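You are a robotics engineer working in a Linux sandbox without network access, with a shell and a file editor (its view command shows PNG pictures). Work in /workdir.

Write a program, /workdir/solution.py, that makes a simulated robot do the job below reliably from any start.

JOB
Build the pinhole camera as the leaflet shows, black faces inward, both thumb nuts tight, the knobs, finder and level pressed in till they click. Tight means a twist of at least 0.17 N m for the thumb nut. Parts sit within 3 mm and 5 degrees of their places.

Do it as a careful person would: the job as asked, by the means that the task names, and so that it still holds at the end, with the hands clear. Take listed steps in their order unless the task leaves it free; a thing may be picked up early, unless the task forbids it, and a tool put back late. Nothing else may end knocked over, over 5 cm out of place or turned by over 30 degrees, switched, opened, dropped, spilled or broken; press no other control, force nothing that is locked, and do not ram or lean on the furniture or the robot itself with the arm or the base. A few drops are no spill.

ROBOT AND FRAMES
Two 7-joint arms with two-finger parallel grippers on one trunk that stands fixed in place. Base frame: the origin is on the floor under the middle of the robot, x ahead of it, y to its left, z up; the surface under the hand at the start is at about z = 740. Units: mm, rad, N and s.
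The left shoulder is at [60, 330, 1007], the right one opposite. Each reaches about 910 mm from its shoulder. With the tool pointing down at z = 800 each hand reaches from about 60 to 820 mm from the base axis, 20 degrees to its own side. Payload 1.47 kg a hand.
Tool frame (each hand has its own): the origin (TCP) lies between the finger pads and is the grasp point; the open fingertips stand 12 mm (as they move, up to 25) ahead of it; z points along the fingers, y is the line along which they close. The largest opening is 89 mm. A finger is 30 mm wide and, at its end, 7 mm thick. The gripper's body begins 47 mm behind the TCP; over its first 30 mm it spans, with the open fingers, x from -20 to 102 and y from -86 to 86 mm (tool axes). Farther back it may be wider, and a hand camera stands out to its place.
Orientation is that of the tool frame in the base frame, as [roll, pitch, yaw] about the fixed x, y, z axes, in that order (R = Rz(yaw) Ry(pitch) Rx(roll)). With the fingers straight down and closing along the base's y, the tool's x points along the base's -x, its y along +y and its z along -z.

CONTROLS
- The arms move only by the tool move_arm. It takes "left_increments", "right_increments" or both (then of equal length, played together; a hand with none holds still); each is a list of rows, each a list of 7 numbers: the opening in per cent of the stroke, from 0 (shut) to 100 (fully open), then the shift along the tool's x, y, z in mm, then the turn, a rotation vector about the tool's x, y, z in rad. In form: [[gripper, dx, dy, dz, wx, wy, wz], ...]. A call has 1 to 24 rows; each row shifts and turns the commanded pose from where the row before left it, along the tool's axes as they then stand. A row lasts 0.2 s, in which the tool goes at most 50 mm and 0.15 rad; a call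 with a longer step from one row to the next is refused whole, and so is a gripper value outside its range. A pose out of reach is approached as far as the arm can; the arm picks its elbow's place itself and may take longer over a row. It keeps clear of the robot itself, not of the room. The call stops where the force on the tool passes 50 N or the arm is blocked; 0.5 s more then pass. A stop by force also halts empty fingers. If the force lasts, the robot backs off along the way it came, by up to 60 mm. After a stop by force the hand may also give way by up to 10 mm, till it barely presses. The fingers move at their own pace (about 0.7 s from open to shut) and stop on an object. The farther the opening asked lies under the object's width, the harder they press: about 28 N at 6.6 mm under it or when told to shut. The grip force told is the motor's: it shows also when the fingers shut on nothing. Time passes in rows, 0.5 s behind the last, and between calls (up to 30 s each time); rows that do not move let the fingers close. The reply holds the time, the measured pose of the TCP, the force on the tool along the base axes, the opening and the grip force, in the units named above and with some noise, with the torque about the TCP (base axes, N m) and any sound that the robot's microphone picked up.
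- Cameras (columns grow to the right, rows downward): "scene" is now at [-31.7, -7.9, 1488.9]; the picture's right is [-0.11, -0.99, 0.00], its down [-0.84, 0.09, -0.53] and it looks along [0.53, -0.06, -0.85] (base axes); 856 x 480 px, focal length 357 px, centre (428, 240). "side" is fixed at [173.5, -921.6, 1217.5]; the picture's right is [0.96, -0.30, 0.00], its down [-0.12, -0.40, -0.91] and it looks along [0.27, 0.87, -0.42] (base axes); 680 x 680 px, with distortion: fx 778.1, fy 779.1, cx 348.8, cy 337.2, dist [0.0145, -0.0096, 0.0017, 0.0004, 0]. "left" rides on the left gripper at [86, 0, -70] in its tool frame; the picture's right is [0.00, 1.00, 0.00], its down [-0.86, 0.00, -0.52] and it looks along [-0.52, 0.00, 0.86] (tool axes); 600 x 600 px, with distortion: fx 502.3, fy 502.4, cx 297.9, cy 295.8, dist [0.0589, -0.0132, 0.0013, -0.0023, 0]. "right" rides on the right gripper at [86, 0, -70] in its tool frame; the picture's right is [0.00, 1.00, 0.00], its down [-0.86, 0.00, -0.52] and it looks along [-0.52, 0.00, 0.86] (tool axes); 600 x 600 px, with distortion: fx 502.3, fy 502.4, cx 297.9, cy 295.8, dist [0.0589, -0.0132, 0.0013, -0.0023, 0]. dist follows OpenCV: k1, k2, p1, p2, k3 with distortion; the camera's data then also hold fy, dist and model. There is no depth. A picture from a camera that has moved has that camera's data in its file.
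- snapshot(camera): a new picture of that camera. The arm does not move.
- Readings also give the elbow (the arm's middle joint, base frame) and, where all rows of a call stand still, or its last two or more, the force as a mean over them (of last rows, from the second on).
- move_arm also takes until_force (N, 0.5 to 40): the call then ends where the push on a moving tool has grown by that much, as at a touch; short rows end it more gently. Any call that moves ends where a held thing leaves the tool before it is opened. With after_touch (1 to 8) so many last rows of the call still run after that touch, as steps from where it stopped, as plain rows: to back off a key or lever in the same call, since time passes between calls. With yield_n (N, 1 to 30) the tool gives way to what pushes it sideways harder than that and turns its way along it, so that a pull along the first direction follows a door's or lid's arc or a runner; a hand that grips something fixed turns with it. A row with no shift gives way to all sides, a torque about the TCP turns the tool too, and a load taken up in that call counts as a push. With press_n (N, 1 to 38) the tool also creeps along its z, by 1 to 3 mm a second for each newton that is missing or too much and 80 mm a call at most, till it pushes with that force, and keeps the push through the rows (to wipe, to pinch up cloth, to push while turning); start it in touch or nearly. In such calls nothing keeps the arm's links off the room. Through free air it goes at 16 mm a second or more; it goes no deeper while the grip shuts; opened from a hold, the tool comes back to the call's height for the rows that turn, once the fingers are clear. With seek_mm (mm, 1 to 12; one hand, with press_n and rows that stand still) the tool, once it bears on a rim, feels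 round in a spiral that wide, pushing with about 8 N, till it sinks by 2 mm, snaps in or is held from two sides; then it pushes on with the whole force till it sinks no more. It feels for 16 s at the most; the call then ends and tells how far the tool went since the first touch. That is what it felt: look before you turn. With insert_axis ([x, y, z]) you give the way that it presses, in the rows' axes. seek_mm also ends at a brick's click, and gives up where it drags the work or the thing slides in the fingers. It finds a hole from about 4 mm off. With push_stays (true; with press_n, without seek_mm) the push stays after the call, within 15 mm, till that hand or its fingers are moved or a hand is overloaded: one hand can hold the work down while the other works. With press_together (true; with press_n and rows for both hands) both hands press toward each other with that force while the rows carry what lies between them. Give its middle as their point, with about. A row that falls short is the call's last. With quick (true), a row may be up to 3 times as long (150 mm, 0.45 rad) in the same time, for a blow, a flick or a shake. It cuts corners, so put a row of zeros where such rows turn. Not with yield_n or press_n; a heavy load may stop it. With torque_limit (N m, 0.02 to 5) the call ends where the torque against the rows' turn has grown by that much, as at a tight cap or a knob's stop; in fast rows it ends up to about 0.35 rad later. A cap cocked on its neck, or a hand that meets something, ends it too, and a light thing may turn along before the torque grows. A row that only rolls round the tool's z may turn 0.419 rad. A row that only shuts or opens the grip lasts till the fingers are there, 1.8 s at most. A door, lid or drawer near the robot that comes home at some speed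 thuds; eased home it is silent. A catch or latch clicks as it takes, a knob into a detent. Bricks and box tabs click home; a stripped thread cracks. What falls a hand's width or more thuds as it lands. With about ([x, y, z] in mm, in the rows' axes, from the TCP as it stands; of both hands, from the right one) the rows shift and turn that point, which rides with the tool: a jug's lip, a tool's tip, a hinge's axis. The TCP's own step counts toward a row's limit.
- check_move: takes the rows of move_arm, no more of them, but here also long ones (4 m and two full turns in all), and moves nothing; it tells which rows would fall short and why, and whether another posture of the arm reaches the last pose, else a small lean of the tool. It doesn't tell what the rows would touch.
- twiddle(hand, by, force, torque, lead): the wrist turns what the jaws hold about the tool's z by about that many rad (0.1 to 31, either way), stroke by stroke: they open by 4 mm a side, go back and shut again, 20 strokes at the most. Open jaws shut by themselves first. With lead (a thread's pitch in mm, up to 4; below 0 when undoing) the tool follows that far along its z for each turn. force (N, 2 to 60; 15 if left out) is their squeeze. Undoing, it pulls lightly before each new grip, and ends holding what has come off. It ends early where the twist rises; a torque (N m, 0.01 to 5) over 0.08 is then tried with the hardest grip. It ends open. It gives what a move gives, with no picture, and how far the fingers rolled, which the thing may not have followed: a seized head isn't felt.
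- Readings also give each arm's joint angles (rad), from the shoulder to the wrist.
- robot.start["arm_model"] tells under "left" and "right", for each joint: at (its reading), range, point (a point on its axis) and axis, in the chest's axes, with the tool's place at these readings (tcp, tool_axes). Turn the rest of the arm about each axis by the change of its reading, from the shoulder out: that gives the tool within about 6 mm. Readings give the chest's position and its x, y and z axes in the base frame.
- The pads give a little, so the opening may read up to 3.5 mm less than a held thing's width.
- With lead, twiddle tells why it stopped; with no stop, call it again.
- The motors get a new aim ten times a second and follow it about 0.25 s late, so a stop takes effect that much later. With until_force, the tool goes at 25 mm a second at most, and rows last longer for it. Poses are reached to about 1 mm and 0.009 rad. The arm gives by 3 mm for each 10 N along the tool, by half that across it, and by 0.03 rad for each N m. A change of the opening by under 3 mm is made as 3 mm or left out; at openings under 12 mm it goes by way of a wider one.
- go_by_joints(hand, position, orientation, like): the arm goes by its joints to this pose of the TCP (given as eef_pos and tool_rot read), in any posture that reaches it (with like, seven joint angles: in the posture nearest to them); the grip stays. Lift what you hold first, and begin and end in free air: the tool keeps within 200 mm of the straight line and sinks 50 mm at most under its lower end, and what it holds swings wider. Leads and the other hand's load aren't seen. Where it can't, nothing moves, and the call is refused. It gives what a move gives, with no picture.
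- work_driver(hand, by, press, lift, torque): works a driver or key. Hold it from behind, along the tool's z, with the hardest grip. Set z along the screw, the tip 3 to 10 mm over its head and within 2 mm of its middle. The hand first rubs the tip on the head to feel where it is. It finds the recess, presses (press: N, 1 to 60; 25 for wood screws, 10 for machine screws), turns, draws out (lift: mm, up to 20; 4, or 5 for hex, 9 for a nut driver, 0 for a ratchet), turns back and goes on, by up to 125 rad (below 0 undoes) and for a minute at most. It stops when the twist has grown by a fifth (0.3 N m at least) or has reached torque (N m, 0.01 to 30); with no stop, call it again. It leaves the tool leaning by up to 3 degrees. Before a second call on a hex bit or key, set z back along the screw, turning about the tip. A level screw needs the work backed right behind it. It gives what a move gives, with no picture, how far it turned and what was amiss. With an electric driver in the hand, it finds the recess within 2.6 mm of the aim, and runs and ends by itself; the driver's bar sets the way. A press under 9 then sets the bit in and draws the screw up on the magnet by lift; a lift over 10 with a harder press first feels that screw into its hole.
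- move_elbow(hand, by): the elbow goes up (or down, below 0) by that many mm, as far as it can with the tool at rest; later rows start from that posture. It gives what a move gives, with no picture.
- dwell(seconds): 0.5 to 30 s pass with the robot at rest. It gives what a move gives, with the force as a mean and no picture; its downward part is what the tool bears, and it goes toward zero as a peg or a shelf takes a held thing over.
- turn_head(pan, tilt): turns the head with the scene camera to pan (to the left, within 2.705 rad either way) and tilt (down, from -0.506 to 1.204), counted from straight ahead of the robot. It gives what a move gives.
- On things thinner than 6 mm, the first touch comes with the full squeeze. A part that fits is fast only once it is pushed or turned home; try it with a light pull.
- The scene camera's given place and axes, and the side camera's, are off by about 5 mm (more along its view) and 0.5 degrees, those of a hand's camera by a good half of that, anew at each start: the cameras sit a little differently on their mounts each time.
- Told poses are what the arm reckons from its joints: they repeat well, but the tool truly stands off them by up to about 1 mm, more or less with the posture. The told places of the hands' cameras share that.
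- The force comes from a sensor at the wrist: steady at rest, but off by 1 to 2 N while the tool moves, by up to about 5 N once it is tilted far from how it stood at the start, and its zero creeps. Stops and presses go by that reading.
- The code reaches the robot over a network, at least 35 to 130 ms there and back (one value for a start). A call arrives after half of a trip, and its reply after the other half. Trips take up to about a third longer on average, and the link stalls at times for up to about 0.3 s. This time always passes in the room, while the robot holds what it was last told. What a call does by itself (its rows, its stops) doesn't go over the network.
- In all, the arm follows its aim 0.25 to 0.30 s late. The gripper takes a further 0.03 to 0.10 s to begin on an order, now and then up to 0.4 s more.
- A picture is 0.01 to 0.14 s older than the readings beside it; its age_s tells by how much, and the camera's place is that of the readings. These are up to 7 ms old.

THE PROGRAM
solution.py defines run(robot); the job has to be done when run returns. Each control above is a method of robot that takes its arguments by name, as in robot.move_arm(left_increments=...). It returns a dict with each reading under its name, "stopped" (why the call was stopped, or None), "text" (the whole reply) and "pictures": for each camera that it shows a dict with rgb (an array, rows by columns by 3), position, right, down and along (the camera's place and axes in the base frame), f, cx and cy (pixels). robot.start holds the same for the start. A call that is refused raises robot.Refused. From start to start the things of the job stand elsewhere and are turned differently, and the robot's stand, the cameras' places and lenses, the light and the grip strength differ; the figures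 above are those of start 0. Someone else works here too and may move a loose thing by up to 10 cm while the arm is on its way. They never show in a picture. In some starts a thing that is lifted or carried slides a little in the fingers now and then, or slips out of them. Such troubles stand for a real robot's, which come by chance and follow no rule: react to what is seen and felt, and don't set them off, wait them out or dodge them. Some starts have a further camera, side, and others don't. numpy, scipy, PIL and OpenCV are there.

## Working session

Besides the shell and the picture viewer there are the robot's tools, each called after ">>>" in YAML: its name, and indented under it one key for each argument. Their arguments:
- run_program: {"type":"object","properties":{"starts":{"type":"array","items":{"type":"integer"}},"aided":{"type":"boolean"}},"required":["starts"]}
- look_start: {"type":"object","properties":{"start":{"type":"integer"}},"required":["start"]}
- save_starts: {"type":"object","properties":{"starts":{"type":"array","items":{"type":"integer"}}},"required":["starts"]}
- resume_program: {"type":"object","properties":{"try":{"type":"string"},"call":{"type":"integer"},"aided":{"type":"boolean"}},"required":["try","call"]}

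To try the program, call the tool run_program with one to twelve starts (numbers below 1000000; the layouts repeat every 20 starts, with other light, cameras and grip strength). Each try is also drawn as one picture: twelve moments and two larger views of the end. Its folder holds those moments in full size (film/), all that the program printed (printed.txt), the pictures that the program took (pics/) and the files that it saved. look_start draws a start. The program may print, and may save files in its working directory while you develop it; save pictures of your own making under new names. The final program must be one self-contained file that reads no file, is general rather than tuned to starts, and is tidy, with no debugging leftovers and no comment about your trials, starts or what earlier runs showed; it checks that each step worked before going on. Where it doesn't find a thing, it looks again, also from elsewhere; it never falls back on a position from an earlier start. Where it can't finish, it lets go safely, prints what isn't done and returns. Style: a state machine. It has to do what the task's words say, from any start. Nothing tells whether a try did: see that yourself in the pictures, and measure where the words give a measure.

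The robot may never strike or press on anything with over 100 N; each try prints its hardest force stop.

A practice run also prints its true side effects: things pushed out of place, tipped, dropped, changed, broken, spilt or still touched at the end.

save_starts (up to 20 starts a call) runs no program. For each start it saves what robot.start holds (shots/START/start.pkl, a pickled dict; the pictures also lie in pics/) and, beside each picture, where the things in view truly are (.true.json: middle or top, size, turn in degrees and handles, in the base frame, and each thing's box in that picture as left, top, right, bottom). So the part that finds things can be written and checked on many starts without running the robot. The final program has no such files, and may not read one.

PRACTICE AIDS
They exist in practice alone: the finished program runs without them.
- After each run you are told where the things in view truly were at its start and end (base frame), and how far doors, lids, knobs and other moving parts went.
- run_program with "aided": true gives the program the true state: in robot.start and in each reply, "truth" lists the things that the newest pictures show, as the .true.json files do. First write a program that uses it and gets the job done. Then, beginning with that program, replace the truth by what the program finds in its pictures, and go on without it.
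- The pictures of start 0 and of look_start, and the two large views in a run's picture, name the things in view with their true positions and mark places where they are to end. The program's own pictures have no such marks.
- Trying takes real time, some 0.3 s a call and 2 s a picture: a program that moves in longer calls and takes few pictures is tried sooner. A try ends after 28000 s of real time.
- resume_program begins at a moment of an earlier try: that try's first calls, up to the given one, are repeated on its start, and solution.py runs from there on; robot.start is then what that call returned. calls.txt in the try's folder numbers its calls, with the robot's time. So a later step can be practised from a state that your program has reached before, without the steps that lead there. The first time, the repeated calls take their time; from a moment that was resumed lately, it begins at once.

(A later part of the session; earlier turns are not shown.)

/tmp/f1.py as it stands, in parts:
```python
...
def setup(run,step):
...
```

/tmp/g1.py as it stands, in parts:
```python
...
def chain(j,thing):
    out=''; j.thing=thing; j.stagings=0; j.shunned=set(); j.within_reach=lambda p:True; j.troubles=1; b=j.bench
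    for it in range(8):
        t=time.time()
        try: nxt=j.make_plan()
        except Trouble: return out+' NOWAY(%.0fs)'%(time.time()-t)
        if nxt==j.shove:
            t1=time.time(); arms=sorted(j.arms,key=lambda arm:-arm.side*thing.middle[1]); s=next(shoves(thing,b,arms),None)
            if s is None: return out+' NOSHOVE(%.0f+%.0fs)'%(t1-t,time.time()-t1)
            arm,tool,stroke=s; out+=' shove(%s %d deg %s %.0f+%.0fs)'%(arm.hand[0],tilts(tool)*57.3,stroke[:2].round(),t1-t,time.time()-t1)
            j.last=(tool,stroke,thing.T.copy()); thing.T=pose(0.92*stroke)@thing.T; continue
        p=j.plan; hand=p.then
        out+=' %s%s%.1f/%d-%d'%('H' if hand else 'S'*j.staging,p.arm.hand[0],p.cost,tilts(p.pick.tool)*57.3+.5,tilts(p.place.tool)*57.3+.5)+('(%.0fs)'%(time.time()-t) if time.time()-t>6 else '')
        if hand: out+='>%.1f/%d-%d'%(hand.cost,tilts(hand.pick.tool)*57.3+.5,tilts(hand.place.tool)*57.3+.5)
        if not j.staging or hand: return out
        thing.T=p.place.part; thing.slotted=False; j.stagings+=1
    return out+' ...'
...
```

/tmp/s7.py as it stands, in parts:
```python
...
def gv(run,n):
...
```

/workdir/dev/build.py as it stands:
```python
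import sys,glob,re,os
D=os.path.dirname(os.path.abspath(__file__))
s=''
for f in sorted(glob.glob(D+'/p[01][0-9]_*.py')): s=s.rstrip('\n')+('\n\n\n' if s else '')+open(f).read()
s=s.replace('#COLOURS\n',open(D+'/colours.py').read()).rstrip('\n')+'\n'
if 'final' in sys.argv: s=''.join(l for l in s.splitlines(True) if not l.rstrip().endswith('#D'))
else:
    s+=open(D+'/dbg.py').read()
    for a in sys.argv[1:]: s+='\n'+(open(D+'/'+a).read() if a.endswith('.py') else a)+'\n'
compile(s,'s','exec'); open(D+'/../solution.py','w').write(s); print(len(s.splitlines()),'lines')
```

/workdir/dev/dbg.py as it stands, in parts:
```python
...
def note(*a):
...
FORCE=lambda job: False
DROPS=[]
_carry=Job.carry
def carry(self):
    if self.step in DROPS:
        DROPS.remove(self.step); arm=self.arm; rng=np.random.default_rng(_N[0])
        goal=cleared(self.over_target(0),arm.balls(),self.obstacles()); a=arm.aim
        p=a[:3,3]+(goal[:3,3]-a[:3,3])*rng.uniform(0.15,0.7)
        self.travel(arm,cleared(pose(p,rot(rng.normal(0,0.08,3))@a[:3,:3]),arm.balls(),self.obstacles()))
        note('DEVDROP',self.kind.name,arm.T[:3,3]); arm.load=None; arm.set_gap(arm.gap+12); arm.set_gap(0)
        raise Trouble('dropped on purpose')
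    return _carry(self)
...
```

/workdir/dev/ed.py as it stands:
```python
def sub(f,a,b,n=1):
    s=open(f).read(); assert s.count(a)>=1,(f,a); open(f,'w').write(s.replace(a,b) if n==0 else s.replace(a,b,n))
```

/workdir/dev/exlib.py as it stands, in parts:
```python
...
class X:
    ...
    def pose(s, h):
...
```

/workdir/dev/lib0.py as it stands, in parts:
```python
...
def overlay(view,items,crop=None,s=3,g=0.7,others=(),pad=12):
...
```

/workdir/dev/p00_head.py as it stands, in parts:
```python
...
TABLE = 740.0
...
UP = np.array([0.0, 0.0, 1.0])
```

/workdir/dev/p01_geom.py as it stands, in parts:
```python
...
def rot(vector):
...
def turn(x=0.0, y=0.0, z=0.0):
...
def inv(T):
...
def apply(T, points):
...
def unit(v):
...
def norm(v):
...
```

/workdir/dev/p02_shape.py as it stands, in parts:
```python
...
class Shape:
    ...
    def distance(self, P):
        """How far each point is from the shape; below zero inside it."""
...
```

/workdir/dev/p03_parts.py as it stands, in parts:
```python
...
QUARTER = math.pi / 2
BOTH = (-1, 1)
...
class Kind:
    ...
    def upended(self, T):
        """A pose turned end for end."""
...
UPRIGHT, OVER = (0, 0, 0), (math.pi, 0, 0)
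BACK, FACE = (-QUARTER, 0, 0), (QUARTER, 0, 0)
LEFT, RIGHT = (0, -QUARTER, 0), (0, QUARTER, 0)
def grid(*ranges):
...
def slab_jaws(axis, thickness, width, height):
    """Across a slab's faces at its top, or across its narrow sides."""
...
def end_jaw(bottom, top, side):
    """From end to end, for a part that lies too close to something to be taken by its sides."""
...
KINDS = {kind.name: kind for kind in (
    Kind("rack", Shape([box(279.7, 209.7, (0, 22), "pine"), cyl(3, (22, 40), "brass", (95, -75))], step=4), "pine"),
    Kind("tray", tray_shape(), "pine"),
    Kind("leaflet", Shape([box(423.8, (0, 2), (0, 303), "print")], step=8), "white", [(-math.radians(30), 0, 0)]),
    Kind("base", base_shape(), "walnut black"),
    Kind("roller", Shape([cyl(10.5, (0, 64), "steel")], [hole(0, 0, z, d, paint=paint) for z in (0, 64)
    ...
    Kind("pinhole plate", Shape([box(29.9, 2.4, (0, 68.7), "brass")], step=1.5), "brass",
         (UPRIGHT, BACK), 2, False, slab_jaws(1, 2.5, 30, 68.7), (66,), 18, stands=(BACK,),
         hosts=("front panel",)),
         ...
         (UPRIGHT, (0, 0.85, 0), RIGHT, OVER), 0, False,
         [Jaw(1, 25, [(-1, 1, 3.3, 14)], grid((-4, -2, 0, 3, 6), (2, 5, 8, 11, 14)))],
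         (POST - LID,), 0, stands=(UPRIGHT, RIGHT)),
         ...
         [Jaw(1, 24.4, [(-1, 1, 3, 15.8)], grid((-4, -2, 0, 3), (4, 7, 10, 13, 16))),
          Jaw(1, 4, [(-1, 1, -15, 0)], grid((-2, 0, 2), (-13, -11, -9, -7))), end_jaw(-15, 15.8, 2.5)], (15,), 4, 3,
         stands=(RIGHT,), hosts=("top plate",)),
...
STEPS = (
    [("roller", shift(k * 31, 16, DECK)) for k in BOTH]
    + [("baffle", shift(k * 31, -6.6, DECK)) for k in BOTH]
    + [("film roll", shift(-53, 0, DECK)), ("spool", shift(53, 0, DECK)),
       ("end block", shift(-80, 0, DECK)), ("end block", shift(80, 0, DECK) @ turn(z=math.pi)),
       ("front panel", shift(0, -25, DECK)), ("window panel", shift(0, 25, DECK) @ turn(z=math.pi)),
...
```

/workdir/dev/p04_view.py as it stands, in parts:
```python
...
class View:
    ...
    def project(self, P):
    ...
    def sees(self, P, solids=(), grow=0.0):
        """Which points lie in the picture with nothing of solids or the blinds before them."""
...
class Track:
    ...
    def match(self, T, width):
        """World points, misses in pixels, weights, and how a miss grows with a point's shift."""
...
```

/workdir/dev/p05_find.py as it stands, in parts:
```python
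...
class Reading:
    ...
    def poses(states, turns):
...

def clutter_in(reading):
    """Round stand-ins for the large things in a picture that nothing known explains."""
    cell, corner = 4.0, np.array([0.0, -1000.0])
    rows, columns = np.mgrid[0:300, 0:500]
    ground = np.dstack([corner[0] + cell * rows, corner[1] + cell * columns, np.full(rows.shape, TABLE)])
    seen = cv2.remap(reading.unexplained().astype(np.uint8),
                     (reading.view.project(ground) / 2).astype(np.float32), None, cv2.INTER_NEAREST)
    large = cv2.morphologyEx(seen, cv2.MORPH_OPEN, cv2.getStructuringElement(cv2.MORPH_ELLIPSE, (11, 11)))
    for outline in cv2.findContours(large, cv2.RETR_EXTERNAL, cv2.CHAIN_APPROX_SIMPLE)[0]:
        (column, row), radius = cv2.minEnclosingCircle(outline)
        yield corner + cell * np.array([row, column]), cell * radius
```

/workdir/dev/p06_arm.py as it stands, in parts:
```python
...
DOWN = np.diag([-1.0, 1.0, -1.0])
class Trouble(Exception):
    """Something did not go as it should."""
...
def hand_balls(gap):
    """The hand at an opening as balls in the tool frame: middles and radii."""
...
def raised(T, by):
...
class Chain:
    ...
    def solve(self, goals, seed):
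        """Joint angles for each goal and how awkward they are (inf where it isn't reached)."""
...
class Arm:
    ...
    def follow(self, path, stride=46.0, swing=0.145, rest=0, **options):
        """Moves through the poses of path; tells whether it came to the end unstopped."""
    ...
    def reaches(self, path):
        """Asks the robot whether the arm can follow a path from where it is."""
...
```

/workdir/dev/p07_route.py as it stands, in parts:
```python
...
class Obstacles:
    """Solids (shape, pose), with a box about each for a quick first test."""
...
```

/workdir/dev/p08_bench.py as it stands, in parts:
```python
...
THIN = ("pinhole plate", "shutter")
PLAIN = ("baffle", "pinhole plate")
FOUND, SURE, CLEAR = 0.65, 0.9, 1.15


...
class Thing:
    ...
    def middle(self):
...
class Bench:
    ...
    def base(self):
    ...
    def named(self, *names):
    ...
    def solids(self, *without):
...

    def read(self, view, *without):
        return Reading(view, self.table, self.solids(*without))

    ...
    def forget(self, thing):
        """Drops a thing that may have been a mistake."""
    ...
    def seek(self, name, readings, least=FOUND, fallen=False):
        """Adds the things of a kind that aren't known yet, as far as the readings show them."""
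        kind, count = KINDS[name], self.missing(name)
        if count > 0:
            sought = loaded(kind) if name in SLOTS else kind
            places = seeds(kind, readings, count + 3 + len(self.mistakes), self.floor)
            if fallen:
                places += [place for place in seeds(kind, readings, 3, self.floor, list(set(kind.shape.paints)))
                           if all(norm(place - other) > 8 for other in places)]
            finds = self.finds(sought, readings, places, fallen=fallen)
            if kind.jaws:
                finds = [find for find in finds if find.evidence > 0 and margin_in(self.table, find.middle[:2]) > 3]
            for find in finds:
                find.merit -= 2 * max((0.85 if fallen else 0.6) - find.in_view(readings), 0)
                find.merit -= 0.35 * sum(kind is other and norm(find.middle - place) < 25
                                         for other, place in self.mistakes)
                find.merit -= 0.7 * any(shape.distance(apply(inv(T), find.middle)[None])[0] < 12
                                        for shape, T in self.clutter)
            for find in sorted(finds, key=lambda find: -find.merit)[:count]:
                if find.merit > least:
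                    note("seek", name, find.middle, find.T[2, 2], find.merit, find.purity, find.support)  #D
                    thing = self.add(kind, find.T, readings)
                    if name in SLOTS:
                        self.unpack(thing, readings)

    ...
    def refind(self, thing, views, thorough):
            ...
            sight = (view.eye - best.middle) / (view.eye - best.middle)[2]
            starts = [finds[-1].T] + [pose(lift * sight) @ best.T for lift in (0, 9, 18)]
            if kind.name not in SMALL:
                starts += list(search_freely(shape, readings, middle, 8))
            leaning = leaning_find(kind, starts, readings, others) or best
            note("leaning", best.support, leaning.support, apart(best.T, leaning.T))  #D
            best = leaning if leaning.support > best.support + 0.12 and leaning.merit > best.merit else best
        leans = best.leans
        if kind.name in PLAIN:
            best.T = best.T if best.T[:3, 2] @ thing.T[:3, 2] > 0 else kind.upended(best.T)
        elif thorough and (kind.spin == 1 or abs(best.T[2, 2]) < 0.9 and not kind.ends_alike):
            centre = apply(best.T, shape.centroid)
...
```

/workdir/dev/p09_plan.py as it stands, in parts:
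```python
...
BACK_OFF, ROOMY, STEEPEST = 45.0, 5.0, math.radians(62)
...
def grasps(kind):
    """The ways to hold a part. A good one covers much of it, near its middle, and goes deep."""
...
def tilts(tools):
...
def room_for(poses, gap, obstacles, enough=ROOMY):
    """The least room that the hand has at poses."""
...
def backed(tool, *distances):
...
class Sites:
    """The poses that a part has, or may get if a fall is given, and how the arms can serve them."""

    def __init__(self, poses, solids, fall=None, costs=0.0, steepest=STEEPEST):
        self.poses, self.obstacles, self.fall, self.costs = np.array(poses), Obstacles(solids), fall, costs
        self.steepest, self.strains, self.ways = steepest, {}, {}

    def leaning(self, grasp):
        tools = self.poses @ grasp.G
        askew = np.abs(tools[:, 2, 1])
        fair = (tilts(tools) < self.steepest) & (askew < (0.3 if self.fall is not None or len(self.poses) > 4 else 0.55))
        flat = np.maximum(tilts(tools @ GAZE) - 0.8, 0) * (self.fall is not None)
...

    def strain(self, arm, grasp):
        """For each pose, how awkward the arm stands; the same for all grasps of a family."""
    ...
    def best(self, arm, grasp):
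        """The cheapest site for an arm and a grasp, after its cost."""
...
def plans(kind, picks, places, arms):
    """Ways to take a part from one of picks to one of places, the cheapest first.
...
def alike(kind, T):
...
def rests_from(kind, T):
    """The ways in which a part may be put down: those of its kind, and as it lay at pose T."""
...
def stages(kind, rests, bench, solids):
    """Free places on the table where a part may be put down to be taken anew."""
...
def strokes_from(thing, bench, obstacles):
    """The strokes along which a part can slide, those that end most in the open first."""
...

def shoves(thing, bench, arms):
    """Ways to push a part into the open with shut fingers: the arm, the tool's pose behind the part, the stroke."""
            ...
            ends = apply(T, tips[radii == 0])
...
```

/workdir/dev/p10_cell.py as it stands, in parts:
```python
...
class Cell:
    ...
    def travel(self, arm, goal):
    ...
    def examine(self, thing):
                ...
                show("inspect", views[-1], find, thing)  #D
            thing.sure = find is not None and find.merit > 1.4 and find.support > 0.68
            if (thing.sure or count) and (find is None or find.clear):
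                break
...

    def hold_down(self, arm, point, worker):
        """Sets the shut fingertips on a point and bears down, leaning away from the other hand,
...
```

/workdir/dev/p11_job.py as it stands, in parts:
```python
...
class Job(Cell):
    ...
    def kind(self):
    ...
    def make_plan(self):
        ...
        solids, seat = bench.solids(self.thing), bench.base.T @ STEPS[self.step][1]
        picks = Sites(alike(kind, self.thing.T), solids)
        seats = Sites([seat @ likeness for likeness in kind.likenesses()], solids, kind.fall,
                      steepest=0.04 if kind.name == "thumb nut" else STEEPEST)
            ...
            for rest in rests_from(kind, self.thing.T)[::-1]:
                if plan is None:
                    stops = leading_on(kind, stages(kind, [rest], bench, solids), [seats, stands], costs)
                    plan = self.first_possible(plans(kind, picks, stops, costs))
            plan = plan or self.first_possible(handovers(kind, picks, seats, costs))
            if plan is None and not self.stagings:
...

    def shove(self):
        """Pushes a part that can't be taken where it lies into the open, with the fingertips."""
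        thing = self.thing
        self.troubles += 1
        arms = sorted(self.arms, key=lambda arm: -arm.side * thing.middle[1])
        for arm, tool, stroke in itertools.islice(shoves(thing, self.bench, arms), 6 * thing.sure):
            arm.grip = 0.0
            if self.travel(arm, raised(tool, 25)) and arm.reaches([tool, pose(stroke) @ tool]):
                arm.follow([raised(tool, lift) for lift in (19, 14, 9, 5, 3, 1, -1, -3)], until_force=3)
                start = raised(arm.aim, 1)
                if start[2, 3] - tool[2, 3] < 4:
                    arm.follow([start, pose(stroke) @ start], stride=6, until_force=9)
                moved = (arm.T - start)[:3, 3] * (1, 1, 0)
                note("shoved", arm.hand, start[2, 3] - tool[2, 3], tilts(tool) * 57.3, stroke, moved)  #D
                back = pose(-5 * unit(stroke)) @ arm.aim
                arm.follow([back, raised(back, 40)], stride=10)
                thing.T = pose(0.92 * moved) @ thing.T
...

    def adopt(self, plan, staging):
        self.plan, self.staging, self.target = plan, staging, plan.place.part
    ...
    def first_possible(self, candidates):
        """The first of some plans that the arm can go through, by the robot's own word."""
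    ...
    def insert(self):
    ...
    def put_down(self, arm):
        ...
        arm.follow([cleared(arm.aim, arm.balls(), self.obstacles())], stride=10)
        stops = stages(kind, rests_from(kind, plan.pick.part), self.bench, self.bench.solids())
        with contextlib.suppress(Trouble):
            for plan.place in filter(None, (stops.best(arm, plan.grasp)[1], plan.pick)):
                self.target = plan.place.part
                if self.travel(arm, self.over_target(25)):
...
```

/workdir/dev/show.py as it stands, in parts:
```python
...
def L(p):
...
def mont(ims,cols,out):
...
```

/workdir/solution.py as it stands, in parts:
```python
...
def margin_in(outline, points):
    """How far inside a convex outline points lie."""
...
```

View /workdir/v/a.png

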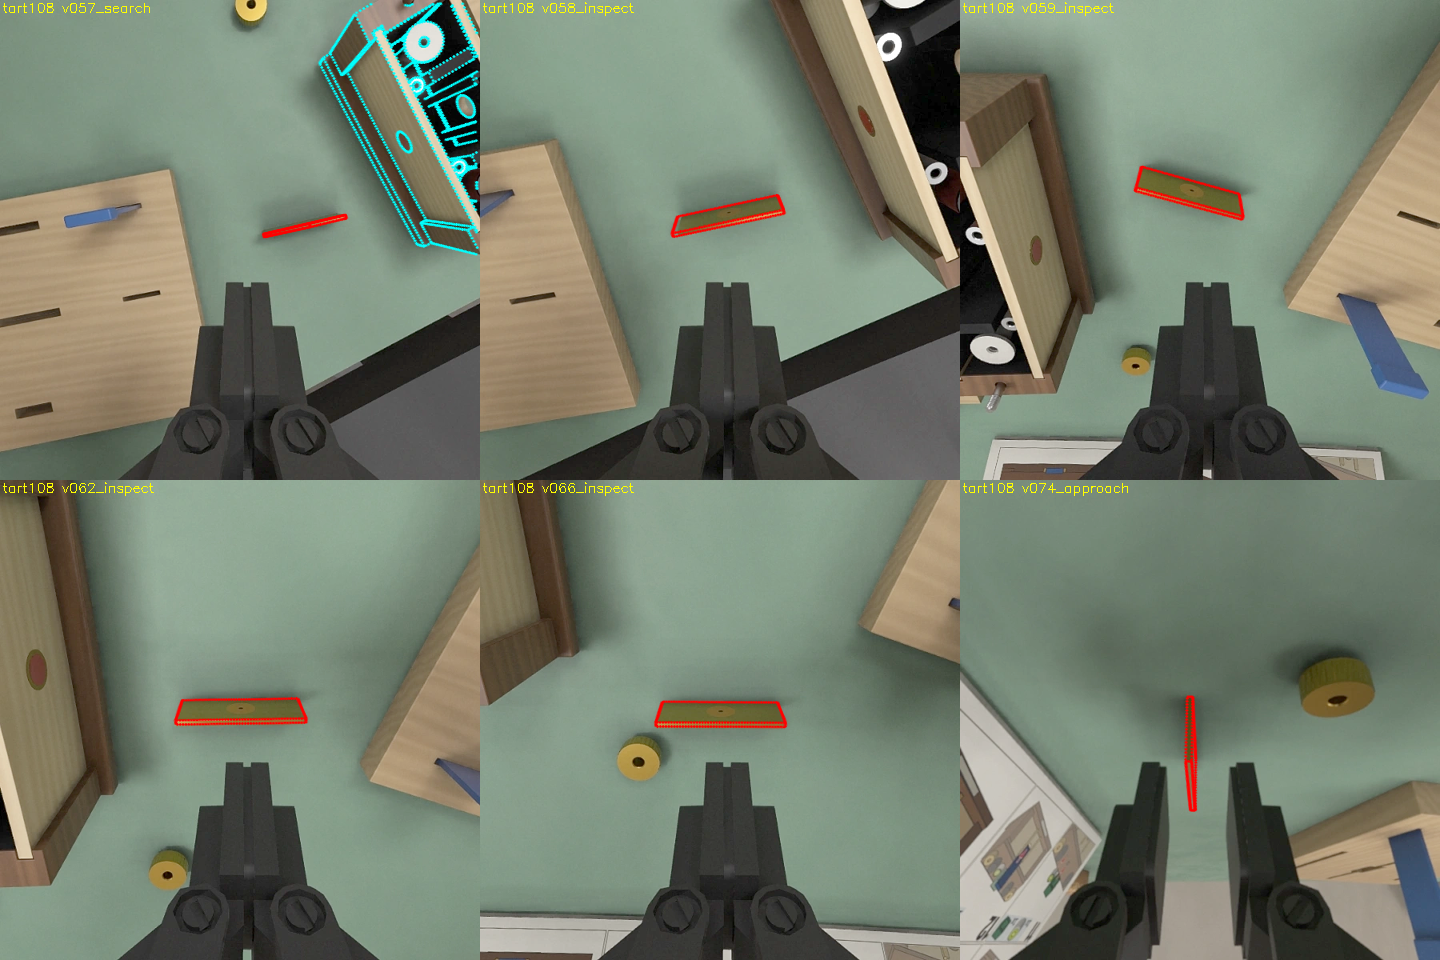

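```bash
cd /workdir/dev; export OMP_NUM_THREADS=1; rm -rf old10; mkdir old10; cp p*.py old10/; python - <<'E'
from ed import sub
sub('p03_parts.py','''(UPRIGHT, BACK), 2, False, slab_jaws(1, 2.5''','''(UPRIGHT, BACK, RIGHT), 2, False, slab_jaws(1, 2.5''')
sub('p03_parts.py','''grid((-4, -2, 0, 3, 6), (2, 5, 8, 11, 14)))],''','''grid((-4, -2, 0, 3, 6), (2, 5, 8, 11, 14))), end_jaw(0, 14, 5)],''')
sub('p05_find.py','''def clutter_in(reading):''','''def cut_below(shape, T, view):
    """How clearly a picture shows a slab's cut corners at its lower end (above 0) or at its upper end."""
    tones, steps, lead = view.rgb @ np.float32([2, 0, -1]), np.arange(-2.5, 2.6, 0.2), 0.0
    sight = unit(apply(inv(T), view.eye) - shape.middle)

    def edge(start, way, along):
        line = view.project(apply(T, start + steps[:, None, None] * way + np.outer((4, 5, 6, 7), along)))
        rise = np.maximum(np.diff(cv2.remap(tones, line.astype(np.float32), None, cv2.INTER_LINEAR).mean(1)), 0)
        return rise ** 2 @ (steps[1:] - 0.1) / (rise @ rise + 1e-6), rise.sum()

    for side, end in grid(BOTH, BOTH) if abs(sight[1]) > 0.5 else ():
        corner = shape.middle + (side, np.sign(sight[1]), end) * (shape.hi - shape.middle)
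        a, b = np.array([-side, 0, 0]), -end * UP
        if view.sees(apply(T, corner + np.array([-3 * (a + b), 7 * a, 7 * b]))).all():
            (first, one), (second, two) = edge(corner, a, b), edge(corner, b, a)
            cut, three = edge(corner + first * a + second * b, a + b, 0 * a)
            lead -= end * np.clip(cut - 0.5, -0.3, 0.3) * (min(one, two, three) > 40)
    return lead


def clutter_in(reading):''')
sub('p08_bench.py','''        if kind.name in PLAIN:
            best.T = best.T if best.T[:3, 2] @ thing.T[:3, 2] > 0 else kind.upended(best.T)
''','''        cut = thorough and kind.name in CUT and abs(best.T[2, 2]) < 0.5
        if kind.name in PLAIN or cut:
            best.T = best.T if best.T[:3, 2] @ thing.T[:3, 2] > 0 else kind.upended(best.T)
            if cut:
                lead = sum(cut_below(shape, best.T, each) for each in views)
                note("cut corners", lead)  #D
                best.T, best.clear = best.T if lead > -0.2 else kind.upended(best.T), abs(lead) > 0.45
''')
sub('p08_bench.py','''PLAIN = ("baffle", "pinhole plate")
''','''PLAIN = ("baffle", "pinhole plate")
CUT = ("window panel", "pinhole plate")
''')
sub('p10_cell.py','''            thing.sure = find is not None and find.merit > 1.4 and find.support > 0.68
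''','''            merit, support = (1.15, 0.55) if len(views) > 1 else (1.4, 0.68)
            thing.sure = find is not None and find.merit > merit and find.support > support
''')
sub('p11_job.py','''        stops = stages(kind, rests_from(kind, plan.pick.part), self.bench, self.bench.solids())
        with contextlib.suppress(Trouble):
            for plan.place in filter(None, (stops.best(arm, plan.grasp)[1], plan.pick)):
''','''        stops = [stages(kind, rests, self.bench, self.bench.solids()).best(arm, plan.grasp)[1]
                 for rests in (rests_from(kind, plan.pick.part), kind.rests)]
        home = plan.pick if plan.pick.part[2, 3] < TABLE + 130 else None
        with contextlib.suppress(Trouble):
            for plan.place in filter(None, (stops[0], home, stops[1])):
''')
E
python build.py; cat > /tmp/g6.py <<'E'
import sys; sys.path.insert(0,'/tmp')
from f1 import *
import re
for log in sorted(glob.glob('/workdir/runs/03[3-9]_*/log.txt')):
    run=log.split('/')[-2]; L=open(log).read().split('\n'); out=''
    for i,l in enumerate(L):
        m=re.match(r'(inspect|approach) (window panel|pinhole plate) moved.* zz (\S+)',l)
        if m and abs(float(m.group(3)))<0.9:
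            n=int(L[i+1][5:8]); v,items=gv(run,n); T=items[0][1]; sh=KINDS[m.group(2)].shape
            out+=' %d%s %.2f'%(n,m.group(2)[0],cut_below(sh,T,v))
    if out: print(run,out)
E
python /tmp/g6.py -q
cat > /tmp/g7.py <<'E'
import sys; sys.path.insert(0,'/tmp')
from g1 import *
CASES={'a':('039_start108',14,100),'b':('039_start112',13,82),'c':('039_start108',10,59),'d':('039_start111',9,59),'e':('038_start105',16,160),'f':('038_start103',10,57)}
def prep(c):
    run,step,n=CASES[c]; j=ck(run,step); b=j.bench; v,items=gv(run,n); T=items[0][1]
    seat=(b.base.T@STEPS[step][1])[:3,3]
    th=min(b.named(j.kind.name),key=lambda t:norm(t.middle-seat)); th.T=T; th.slotted=False; th.sure=True
    if c=='b': b.named('finder')[0].T=gv(run,83)[1][0][1]
    return j,b,th,v
if __name__=='__main__':
  for c in sys.argv[1]:
    j,b,th,v=prep(c); print(c,CASES[c],j.kind.name,th.middle,th.T[2,:3],chain(j,th),flush=True)
E
python /tmp/g7.py bc -q & python /tmp/g7.py d -q; wait
```

```text
3064 lines
036_start75  81p 0.30
038_start102  47w -0.54 48w -0.69 49w -0.79 50w -0.91 53w -1.02
038_start103  57p 0.83 58p 0.59 59p 0.84 60p 0.89 61p 0.80 62p 0.87 63p 0.64 64p 0.87
038_start76  48w -0.57 49w 0.56 50w 0.30
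039_start108  58p 0.00 59p 0.00 60p 0.00 61p 0.00 62p 0.00 63p 0.00 64p 0.00 66p 0.00 68p 0.00 70p 0.00 72p 0.00 74p 0.00
039_start111  59w -0.01 60w 0.00
039_start113  74p -0.54 75p -0.79 76p -0.95
039_start114  74w -0.29 75w -0.62 76w -1.10 77w -0.67 79w -0.71 101w -0.29 102w 0.35 104w 0.67
d ('039_start111', 9, 59) window panel [614.37 305.93 786.96] [-0.    0.75  0.66]  shove(l 31 deg [-97. -26.] 2+0s) shove(l 0 deg [ 9. 34.] 2+0s) shove(l 0 deg [-9. 34.] 2+0s) shove(l 0 deg [34.  9.] 2+0s) shove(l 0 deg [30. 17.] 2+0s) shove(l 0 deg [35.  0.] 2+0s) shove(l 0 deg [35.  0.] 1+0s) shove(l 0 deg [34.  9.] 1+0s) ...
b ('039_start112', 13, 82) thumb nut [ 395.74 -189.22  752.54] [-1. -0.  0.]  Sr18.4/45-15(10s) Sl10.5/60-30 l2.6/0-0
c ('039_start108', 10, 59) pinhole plate [338.14  93.79 753.9 ] [ 1. -0.  0.]  Sl11.0/0-0 l8.8/60-30
```

```bash
cd /workdir/dev; export OMP_NUM_THREADS=1; python - <<'E'
from ed import sub
sub('p09_plan.py','''    """The poses that a part has, or may get if a fall is given, and how the arms can serve them."""

    def __init__(self, poses, solids, fall=None, costs=0.0, steepest=STEEPEST):
        self.poses, self.obstacles, self.fall, self.costs = np.array(poses), Obstacles(solids), fall, costs
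        self.steepest, self.strains, self.ways = steepest, {}, {}
''','''    """The poses that a part has, or may get if a fall is given, and how the arms can serve them.
    steepest limits the lean of the fingers, and askew the slope of the line along which they close."""

    def __init__(self, poses, solids, fall=None, costs=0.0, steepest=STEEPEST, askew=0.3):
        self.poses, self.obstacles, self.fall, self.costs = np.array(poses), Obstacles(solids), fall, costs
        self.steepest, self.askew, self.strains, self.ways = steepest, askew, {}, {}
''')
sub('p09_plan.py','''(askew < (0.3 if self.fall is not None or len(self.poses) > 4 else 0.55))''','''(askew < self.askew)''')
sub('p11_job.py','''        picks = Sites(alike(kind, self.thing.T), solids)
''','''        picks = Sites(alike(kind, self.thing.T), solids, askew=0.72 if kind.spin else 0.3)
''')
sub('p11_job.py','''                plan = self.first_possible(plans(kind, picks, stops, costs))
        if FORCE''','''                plan = self.first_possible(plans(kind, Sites(picks.poses, solids, askew=0.72), stops, costs))
        if FORCE''')
E
python build.py; python /tmp/g7.py ae -q & python /tmp/g7.py df -q; wait
```

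```text
3065 lines
d ('039_start111', 9, 59) window panel [614.37 305.93 786.96] [-0.    0.75  0.66]  shove(l 31 deg [-97. -26.] 4+0s) shove(l 0 deg [ 9. 34.] 3+0s) shove(l 0 deg [-9. 34.] 3+0s) shove(l 0 deg [34.  9.] 3+0s) shove(l 0 deg [30. 17.] 3+0s) shove(l 0 deg [35.  0.] 3+0s) shove(l 0 deg [35.  0.] 3+0s) Sl15.0/49-30 ...
f ('038_start103', 10, 57) pinhole plate [477.06  74.02 741.21] [-0. -1. -0.]  shove(r 31 deg [-25.  25.] 7+0s) Hr19.7/0-41(6s)>19.7/49-0
a ('039_start108', 14, 100) knob [332.17 -90.69 752.2 ] [-1.  0.  0.]  NOSHOVE(47+16s)
e ('038_start105', 16, 160) level [381.17 184.29 749.46] [-1. -0.  0.]  shove(l 17 deg [ 0. 35.] 68+30s) shove(l 31 deg [34.  9.] 68+4s) NOSHOVE(73+3s)
```

```bash
cd /workdir/dev; export OMP_NUM_THREADS=1; cat > /tmp/g8.py <<'E'
import sys; sys.path.insert(0,'/tmp')
from g7 import *
for c in sys.argv[1]:
    j,b,th,v=prep(c); kind=j.kind; solids=b.solids(th); S=Sites(alike(kind,th.T),solids,askew=0.8,steepest=1.3); out={}
    print(c,'in base frame',(inv(b.base.T)@th.T)[:3,2:].T)
    for g in grasps(kind):
        cs=S.leaning(g)
        for k in np.flatnonzero(np.isfinite(cs)):
            tool=S.poses[k]@g.G; r=room_for([tool],g.width,S.obstacles)
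            if r>-1:
                gap=max(g.width+6,13); r2=room_for(backed(tool,0,12,26,45),gap,S.obstacles)
                key=(g.family[0],g.width,round(tilts(tool)*57.3/10)*10,round(abs(tool[2,1]),1)); st=min(S.strain(a,g)[k] for a in j.arms) if r2>0 else np.inf
                out[key]=max(out.get(key,(-9,)),(round(float(min(r,r2)),1),round(float(r),1),round(float(st),1)))
    for k,r in sorted(out.items(),key=lambda x:-x[1][0])[:10]: print('  ',k,r)
    ims.append(overlay(v,[th.solid]+[t.solid for t in b.named('rack','tray','base')],(0,0,600,600),1.0))
mont(ims,2,'/workdir/v/a.png')
E
python /tmp/g8.py da -q; grep -n "def hand_balls" -B22 -A22 p0[2467]*.py | cut -d- -f3- | cut -c1-170
```

```text
d in base frame [[   0.52    0.54    0.66]
 [-101.15 -328.69   23.99]]
   (1, 6, 70, np.float64(0.8)) (5.0, 5.0, 11.6)
   (1, 6, 60, np.float64(0.8)) (3.4, 3.4, 17.2)
   (1, 6, 50, np.float64(0.8)) (0.4, 0.4, 9.8)
a in base frame [[  1.     0.03   0.  ]
 [-23.99 -64.16  12.2 ]]
   (2, 30.8, 50, np.float64(0.0)) (-0.2, -0.2, inf)
   (1, 24.4, 30, np.float64(0.0)) (-0.3, -0.3, inf)
   (1, 24.4, 60, np.float64(0.0)) (-0.3, -0.3, inf)
   (2, 30.8, 60, np.float64(0.0)) (-0.3, -0.3, inf)
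   (1, 4, 60, np.float64(0.0)) (-0.4, -0.2, inf)
   (1, 24.4, 40, np.float64(0.0)) (-0.5, -0.5, inf)
   (1, 24.4, 10, np.float64(0.0)) (-0.5, -0.5, inf)
   (1, 24.4, 20, np.float64(0.0)) (-0.5, -0.5, inf)
   (2, 30.8, 30, np.float64(0.0)) (-0.5, -0.5, inf)
   (1, 24.4, 30, np.float64(0.3)) (-0.7, -0.1, inf)
# ---------------------------------------------------------------- arms

STROKE = 88.8
DOWN = np.diag([-1.0, 1.0, -1.0])


class Trouble(Exception):
    """Something did not go as it should."""


def tip_at(gap):
    """How far the fingertips stand ahead of the TCP at an opening."""
    lean = (35.465 - (STROKE - gap) / 2) / 55
    return 55 * math.sqrt(1 - lean * lean) - 30.04


@functools.lru_cache(maxsize=64)
p06_arm.py:18:def hand_balls(gap):
    """The hand at an opening as balls in the tool frame: middles and radii."""
    balls = []
    for back, side in itertools.product((0, 2.5, 5, 8, 12, 16, 21, 27, 34, 42), BOTH):
        wide = min(16.0, 12 + 0.8 * back)
        thick = float(np.interp(back, (0, 12, 20, 45), (7, 8.5, 15, 26)))
        rim = [(x, y) for x in np.linspace(-wide, wide, 9) for y in (0, thick)]
        rim += [(k * wide, y * thick) for k in BOTH for y in (0.33, 0.67)]
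        balls += [(x, side * (gap / 2 + y), tip_at(gap) - back, 0) for x, y in rim]
    balls += [(0, y * (0.37 * gap + 24), -68, 22) for y in np.linspace(-1, 1, 7)]
    for k in BOTH:
        balls += [(0, k * (gap / 2 + 20), tip_at(gap) - 58, 16), (0, k * (0.37 * gap + 37), tip_at(gap) - 67, 16),
                  (84, k * 10, -70, 22), (0, k * 15, -100, 36), (-43, k * 8, -88, 16), (-43, k * 8, -105, 16)]
    balls += [(55, 0, -100, 24), (0, 0, -140, 45), (0, 0, -200, 50), (0, 0, -245, 55)]
    balls = np.array(balls)
    return balls[:, :3], balls[:, 3]


@functools.lru_cache(maxsize=64)
def finger_shape(gap):
    """What the fingers hide from the hand's own camera."""
    tip = tip_at(gap) + 1.2
    layers = ((0, 14, 8.5), (14, 40, 17), (40, 70, 42))
```

View /workdir/v/a.png

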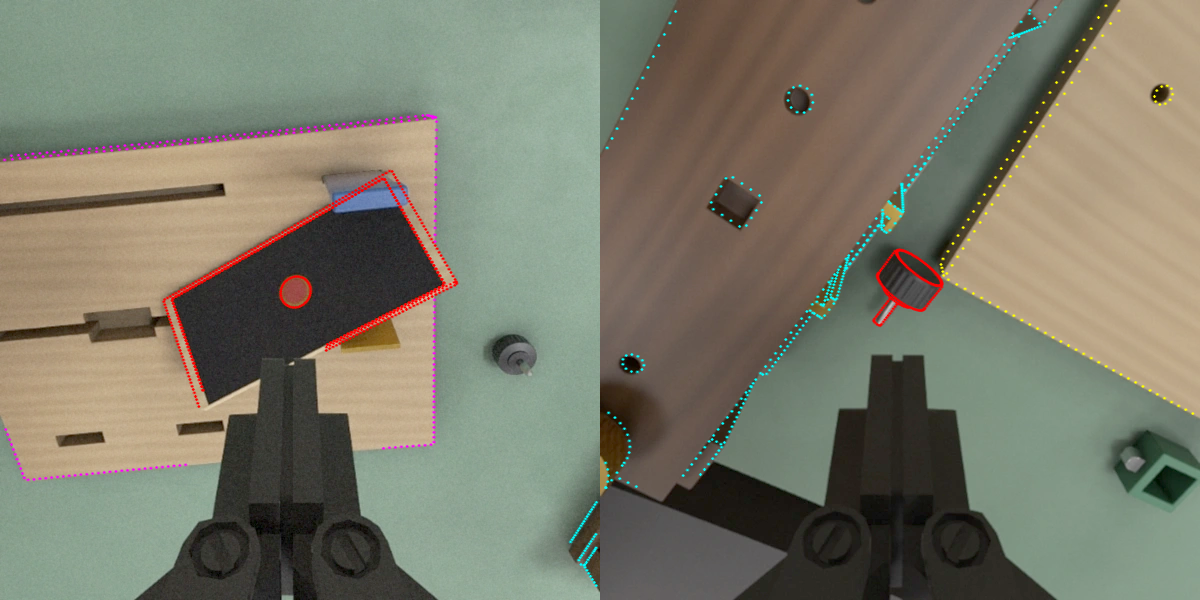

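```bash
cd /workdir/dev; export OMP_NUM_THREADS=1; python - <<'E'
from ed import sub
s=open('p09_plan.py').read(); i=s.index('def shoves(')
s=s[:i]+'''def shoves(thing, bench, arms, dragging):
    """Ways to move a part into the open with shut fingers, which are set behind it or, for dragging,
    on top of it: the arm, the tool's pose and the stroke."""
    obstacles, (tips, radii) = Obstacles(bench.solids(thing)), hand_balls(0)
    centre = apply(thing.T, thing.kind.shape.centroid)
    for stroke in strokes_from(thing, bench, obstacles):
        frame, tools = pose(centre * (1, 1, 0), rot(math.atan2(stroke[1], stroke[0]) * UP)), []
        points = apply(inv(frame) @ thing.T, thing.kind.shape.points)
        back, top = points[np.abs(points[:, 1]) < 14, 0].min() - 4, points[:, 2].max()
        floor = bench.floor(apply(frame, (back - 7, 0, 0))[:2])
        for lean, toward, spin in grid((0, 0.3, 0.55), np.arange(4) * QUARTER, np.arange(4) * QUARTER):
            T = turn(z=toward) @ turn(y=lean) @ turn(z=spin) @ pose(rotation=DOWN)
            ends = apply(T, tips[radii == 0])
            low = ends[ends[:, 2] < ends[:, 2].min() + (0.5 if dragging else max(top - floor, 1))]
            place = (points[points[:, 2] > top - 0.5].mean(0) - low.mean(0) if dragging
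                     else (back - low[:, 0].max(), -low[:, 1].mean(), floor - low[:, 2].min()))
            tool = frame @ pose(place) @ T
            path = [raised(tool, 25)] + [pose(share * stroke + 2.5 * UP) @ tool for share in np.linspace(0, 1, 7)]
            if (lean or not toward) and room_for(path, 0, obstacles) > 1.5:
                tools.append(tool)
        for arm in arms if tools and (dragging or floor < top - 1) else ():
            costs = arm.chain.solve(tools, arm.q)[1] + 4 * tilts(np.array(tools))
            if costs.min() < 5:
                yield arm, tools[costs.argmin()], stroke
'''
open('p09_plan.py','w').write(s)
s=open('p11_job.py').read(); i=s.index('    def shove(self):'); k=s.index('    def adopt(')
s=s[:i]+'''    def shove(self):
        """Moves a part that can't be taken where it lies into the open, pushing and dragging by turns."""
        thing = self.thing
        self.troubles += 1
        arms = sorted(self.arms, key=lambda arm: -arm.side * thing.middle[1])
        for dragging in (True, False) if self.troubles % 2 else (False, True):
            for arm, tool, stroke in itertools.islice(shoves(thing, self.bench, arms, dragging), 6 * thing.sure):
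                arm.grip = 0.0
                if self.travel(arm, raised(tool, 25)) and arm.reaches([tool, pose(stroke) @ tool]):
                    thing.T = pose(0.92 * self.sweep(arm, tool, stroke, -1.5 if dragging else 1)) @ thing.T
                    return self.inspect
        if not thing.sure:
            self.bench.forget(thing)
        raise Trouble(f"no way to take the {self.kind.name}")

'''+s[k:]
s=s.replace("askew=0.72","askew=0.8")
s=s.replace('''        if plan is None:
            if not self.shunned''','''        if DRAGGED(self): return self.shove  #D
        if plan is None:
            if not self.shunned''')
open('p11_job.py','w').write(s)
sub('p10_cell.py','''    def hold_down(self, arm, point, worker):''','''    def sweep(self, arm, tool, stroke, lift):
        """Feels down to a pose and makes a stroke at a lift over the touch; returns how far it went."""
        arm.follow([raised(tool, height) for height in (19, 14, 9, 5, 3, 1, -1, -3)], until_force=3)
        start = raised(arm.aim, lift)
        if arm.aim[2, 3] - tool[2, 3] < 3:
            arm.follow([start], rest=1)
            arm.follow([pose(stroke) @ start], stride=6, until_force=7)
        moved = (arm.T - start)[:3, 3] * (1, 1, 0)
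        note("shoved", arm.hand, lift, start[2, 3] - tool[2, 3], tilts(tool) * 57.3, stroke, moved, arm.force)  #D
        back = pose(-5 * unit(stroke) * (lift > 0)) @ arm.aim
        arm.follow([back, raised(back, 40)], stride=10)
        return moved

    def hold_down(self, arm, point, worker):''')
sub('p03_parts.py','''grid((-2, 0, 2), (-13, -11, -9, -7))''','''grid((-2, 0, 2), (-19, -16, -13, -11, -9, -7))''')
sub('dbg.py','''DROPS=[]
''','''DROPS=[]; DRAGS=[]
def DRAGGED(job):
    if job.step in DRAGS and job.thing.sure and not job.thing.slotted:
        DRAGS.remove(job.step); job.troubles+=job.troubles%2; note('DEVDRAG'); return True
''')
sub('dbg.py','''DROPS.remove(self.step); arm''','''DROPS.remove(self.step); DRAGS.append(self.step); arm''')
s=open('/tmp/g1.py').read()
s=s.replace("s=next(shoves(thing,b,arms),None)","j.troubles+=1; dr,s=next(((d,s) for d in ((True,False) if j.troubles%2 else (False,True)) for s in shoves(thing,b,arms,d)),(0,None))").replace("out+=' shove(%s %d deg %s %.0f+%.0fs)'%(arm.hand[0],","out+=' %s(%s %d deg %s %.0f+%.0fs)'%('drag' if dr else 'shove',arm.hand[0],")
open('/tmp/g1.py','w').write(s)
E
python build.py; python /tmp/g7.py ad -q & python /tmp/g7.py ef -q; wait; sed -n '/^class Arm/,$p' p06_arm.py
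```

```text
3078 lines
a ('039_start108', 14, 100) knob [332.17 -90.69 752.2 ] [-1.  0.  0.]  Sl9.6/33-15(52s) Sr10.6/0-0(9s) l8.0/60-30
d ('039_start111', 9, 59) window panel [614.37 305.93 786.96] [-0.    0.75  0.66]  l19.2/55-30
e ('038_start105', 16, 160) level [381.17 184.29 749.46] [-1. -0.  0.]  drag(l 31 deg [-60.   0.] 83+7s) Sr12.3/15-37(22s) l4.9/8-30
f ('038_start103', 10, 57) pinhole plate [477.06  74.02 741.21] [-0. -1. -0.]  shove(r 31 deg [-25.  25.] 10+0s) Hr19.7/0-41(8s)>19.7/49-0
class Arm:
    """One arm with its hand and camera.

    T is the measured pose and aim the commanded one. mount is the camera's pose in the tool frame;
    load is the shape in the fingers, load_width wide, with its pose in that frame.
    """

    def __init__(self, rig, hand):
        start = rig.robot.start
        self.rig, self.hand, self.side = rig, hand, 1 if hand == "left" else -1
        chest = pose(start["chest position"], np.array(start["chest axes"]).T)
        self.chain = Chain(start["arm_model"][hand], chest)
        self.read(start)
        self.aim, self.grip, self.parked, self.stopped = self.T, 100.0, False, None
        self.load, self.load_width, self.way_back = None, 0.0, []
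        self.mount = inv(self.T) @ View(start["pictures"][hand]).T

    def read(self, reply):
        def reading(name):
            return np.array(reply[f"{self.hand}_{name}"], float)

        self.T = pose(reading("eef_pos"), Rotation.from_euler("xyz", reading("tool_rot")).as_matrix())
        self.q, self.force = reading("joint angles"), reading("ft_force")
        self.gap = float(reading("finger_gap"))

    def rows(self, path, stride, swing):
        rows, here = [], self.aim
        for goal in path:
            far, angle = apart(here, goal)
            for T in between(here, goal, math.ceil(max(far / stride, angle / swing) - 1e-4)):
                step, here = inv(here) @ T, T
                rows.append([self.grip, *step[:3, 3].tolist(), *rotvec(step).tolist()])
        return rows

    def call(self, name, **arguments):
        """Runs a control that leaves the commanded pose about where the tool ends."""
        reply, self.parked = self.rig.call(name, **arguments), False
        self.stopped = reply["stopped"]
        turned = apart(self.aim, self.T)[1] > 0.015
        self.aim = self.T if turned else pose(self.T[:3, 3], self.aim[:3, :3])
        if self.load and self.gap < self.load_width - 1.6:
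            self.load = None
            raise Trouble("the part has slipped out of the fingers")
        return reply

    def play(self, rows, **options):
        return self.call("move_arm", **{self.hand + "_increments": rows}, **options)

    def follow(self, path, stride=46.0, swing=0.145, rest=0, **options):
        """Moves through the poses of path; tells whether it came to the end unstopped."""
        still = [[self.grip] + [0.0] * 6]
        rows = self.rows(path, stride, swing) + still * rest or still
        calls = math.ceil(len(rows) / 24)
        for part in np.array_split(np.array(rows), calls):
            if self.play(part.tolist(), **options)["stopped"]:
                return False
        far, angle = apart(path[-1], self.T)
        if far < 2.5 and angle < 0.02:
            self.aim = path[-1]
        return far < 6 and angle < 0.05

    def reaches(self, path):
        """Asks the robot whether the arm can follow a path from where it is."""
        rows = self.rows(path, 1e3, 2.0) or [[self.grip] + [0.0] * 6]
        try:
            reply = self.rig.robot.check_move(**{self.hand + "_increments": rows})
        except self.rig.robot.Refused:
            return False
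        return not any("fall short" in key for key in reply)

    def settle(self, goal, point=(0, 0, 0), within=0.55):
        """Brings the tool to goal, most exactly at a point that is given in the tool frame."""
        force = self.force
        for _ in range(4):
            miss = apply(goal, point) - apply(self.T, point)
            swing = rotvec(goal[:3, :3] @ self.T[:3, :3].T)
            swing = np.where(np.abs(swing) > 0.0058, swing, 0)
            if np.abs(miss).max() < within and not swing.any() or norm(self.force - force) > 6:
                return
            R = rot(swing)
            miss -= (R - np.eye(3)) @ self.T[:3, :3] @ point
            aim = pose(self.aim[:3, 3] + np.round(miss), R @ self.aim[:3, :3])
            self.follow([aim], stride=10, swing=0.05, rest=1)

    def set_gap(self, gap):
        aim, self.grip = self.aim, min(100.0, max(0.0, 100 * gap / STROKE))
        self.play([[self.grip] + [0.0] * 6])
        self.aim = aim

    def viewpoint(self, target, far, heading, lean=0.0):
        """The tool's pose for the camera to see target. The camera stands out from the hand toward
        heading; with no lean it looks straight down, and with a lean it looks back at the hand's side."""
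        camera = pose(target) @ turn(z=heading - QUARTER) @ turn(x=math.pi - lean) @ shift(z=-far)
        return camera @ inv(self.mount)

    def look(self):
        view = View(self.rig.robot.snapshot(camera=self.hand)["pictures"][self.hand])
        view.T, view.tool = self.T @ self.mount, self.T
        view.blinds = [(finger_shape(round(self.gap)), view.tool)]
        return view

    def balls(self):
        """The hand, as it is about to be opened, and its load as balls in the tool frame."""
        points, radii = hand_balls(round(max(self.gap, self.grip * STROKE / 100)))
        few = (radii > 0) | (np.arange(len(radii)) % 3 == 0)
        held = apply(self.load[1], self.load[0].points[::4]) if self.load else np.zeros((0, 3))
        return np.vstack([points[few], held]), np.concatenate([radii[few], np.zeros(len(held))])


class Rig:
    """The robot, with the newest readings of both arms and whether a click has been heard."""

    def __init__(self, robot):
        self.robot, self.clicked = robot, False
        self.arms = [Arm(self, hand) for hand in HANDS]

    def call(self, name, **arguments):
        reply = getattr(self.robot, name)(**arguments)
        for arm in self.arms:
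            arm.read(reply)
        self.clicked |= any(sound in str(reply.get("heard")) for sound in ("snap", "click"))
        return reply
```

```bash
cd /workdir/dev; export OMP_NUM_THREADS=1; python - <<'E'
from ed import sub
sub('p08_bench.py','''                finds = [find for find in finds if find.evidence > 0 and margin_in(self.table, find.middle[:2]) > 3]
''','''                finds = [find for find in finds if find.evidence > 0 and self.is_open(find.middle)]
''')
sub('p08_bench.py','''    def read(self, view, *without):''','''    def is_open(self, point):
        """Whether a point lies over the table and not within a known thing."""
        return margin_in(self.table, point[:2]) > 3 and all(
            thing.kind.shape.distance(apply(inv(thing.T), point)[None])[0] > -1 for thing in self.things)

    def read(self, view, *without):''')
E
python build.py final; awk 'length>120{print FILENAME":"FNR": "length}' /workdir/solution.py; wc /workdir/solution.py; python -m pyflakes /workdir/solution.py 2>&1 | head; grep -n "def distance" -A16 p02_shape.py; python build.py; cat > /tmp/g9.py <<'E'
import sys; sys.path.insert(0,'/tmp')
from f1 import *
j,b,kind=setup('039_start114',1); print(b.is_open(np.array([306.7,-149.6,786.0])), b.is_open(np.array([358.2,-255.9,745.2])))
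for run,step,ns in (('039_start114',1,(6,7,10)),('038_start100',9,(65,)),('038_start101',3,(14,)),('039_start111',9,(58,))):
    for n in ns:
        j,b,kind=setup(run,step); v=gv(run,n)[0]; print(run,n); b.seek(kind.name,[b.read(v)],0.65,True)
E
python /tmp/g9.py
```

```text
2955 lines
/workdir/solution.py:455: 154
/workdir/solution.py:475: 121
/workdir/solution.py:491: 126
/workdir/solution.py:1117: 121
/workdir/solution.py:1651: 125
  2955  19093 150652 /workdir/solution.py
python3.13: No module named pyflakes
200:    def distance(self, P):
201-        """How far each point is from the shape; below zero inside it."""
202-        x, y, z = P.T
203-        lo, hi, c = self.boxes[:, 0, :, None], self.boxes[:, 1, :, None], self.cyls[:, :, None]
204-        a, b, d = (np.maximum(lo[:, i] - p, p - hi[:, i]) for i, p in enumerate((x, y, z)))
205-        radial = np.hypot(x - c[:, 0], y - c[:, 1]) - c[:, 2]
206-        a, b = np.vstack([a, radial]), np.vstack([b, np.full_like(radial, -1e3)])
207-        d = np.vstack([d, np.maximum(c[:, 3] - z, z - c[:, 4])])
208-        outside = np.sqrt(np.maximum(a, 0) ** 2 + np.maximum(b, 0) ** 2 + np.maximum(d, 0) ** 2)
209-        return (outside + np.minimum(np.maximum(np.maximum(a, b), d), 0)).min(0)
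210-
211-
212-def gone(shape, A, B):
213-    """The farthest that a point of a shape moves between two poses."""
214-    return float(np.linalg.norm(apply(A, shape.points) - apply(B, shape.points), axis=1).max())
215-
216-
3083 lines
False False
039_start114 6
seek roller [309.3 -136.3 790.9] 0.89 0.89 0.49 0.60
039_start114 7
seek roller [526.7 -450.3 745.2] 0.00 1.26 0.29 0.96
039_start114 10
seek roller [331.6 -299.3 751.4] 0.15 1.21 0.81 0.67
038_start100 65
seek window panel [534.0 98.2 783.1] 0.95 1.40 0.91 0.69
038_start101 14
seek baffle [462.2 193.8 768.2] -0.52 1.45 0.90 0.75
039_start111 58
seek window panel [614.0 305.9 787.0] 0.66 1.51 0.93 0.78
```

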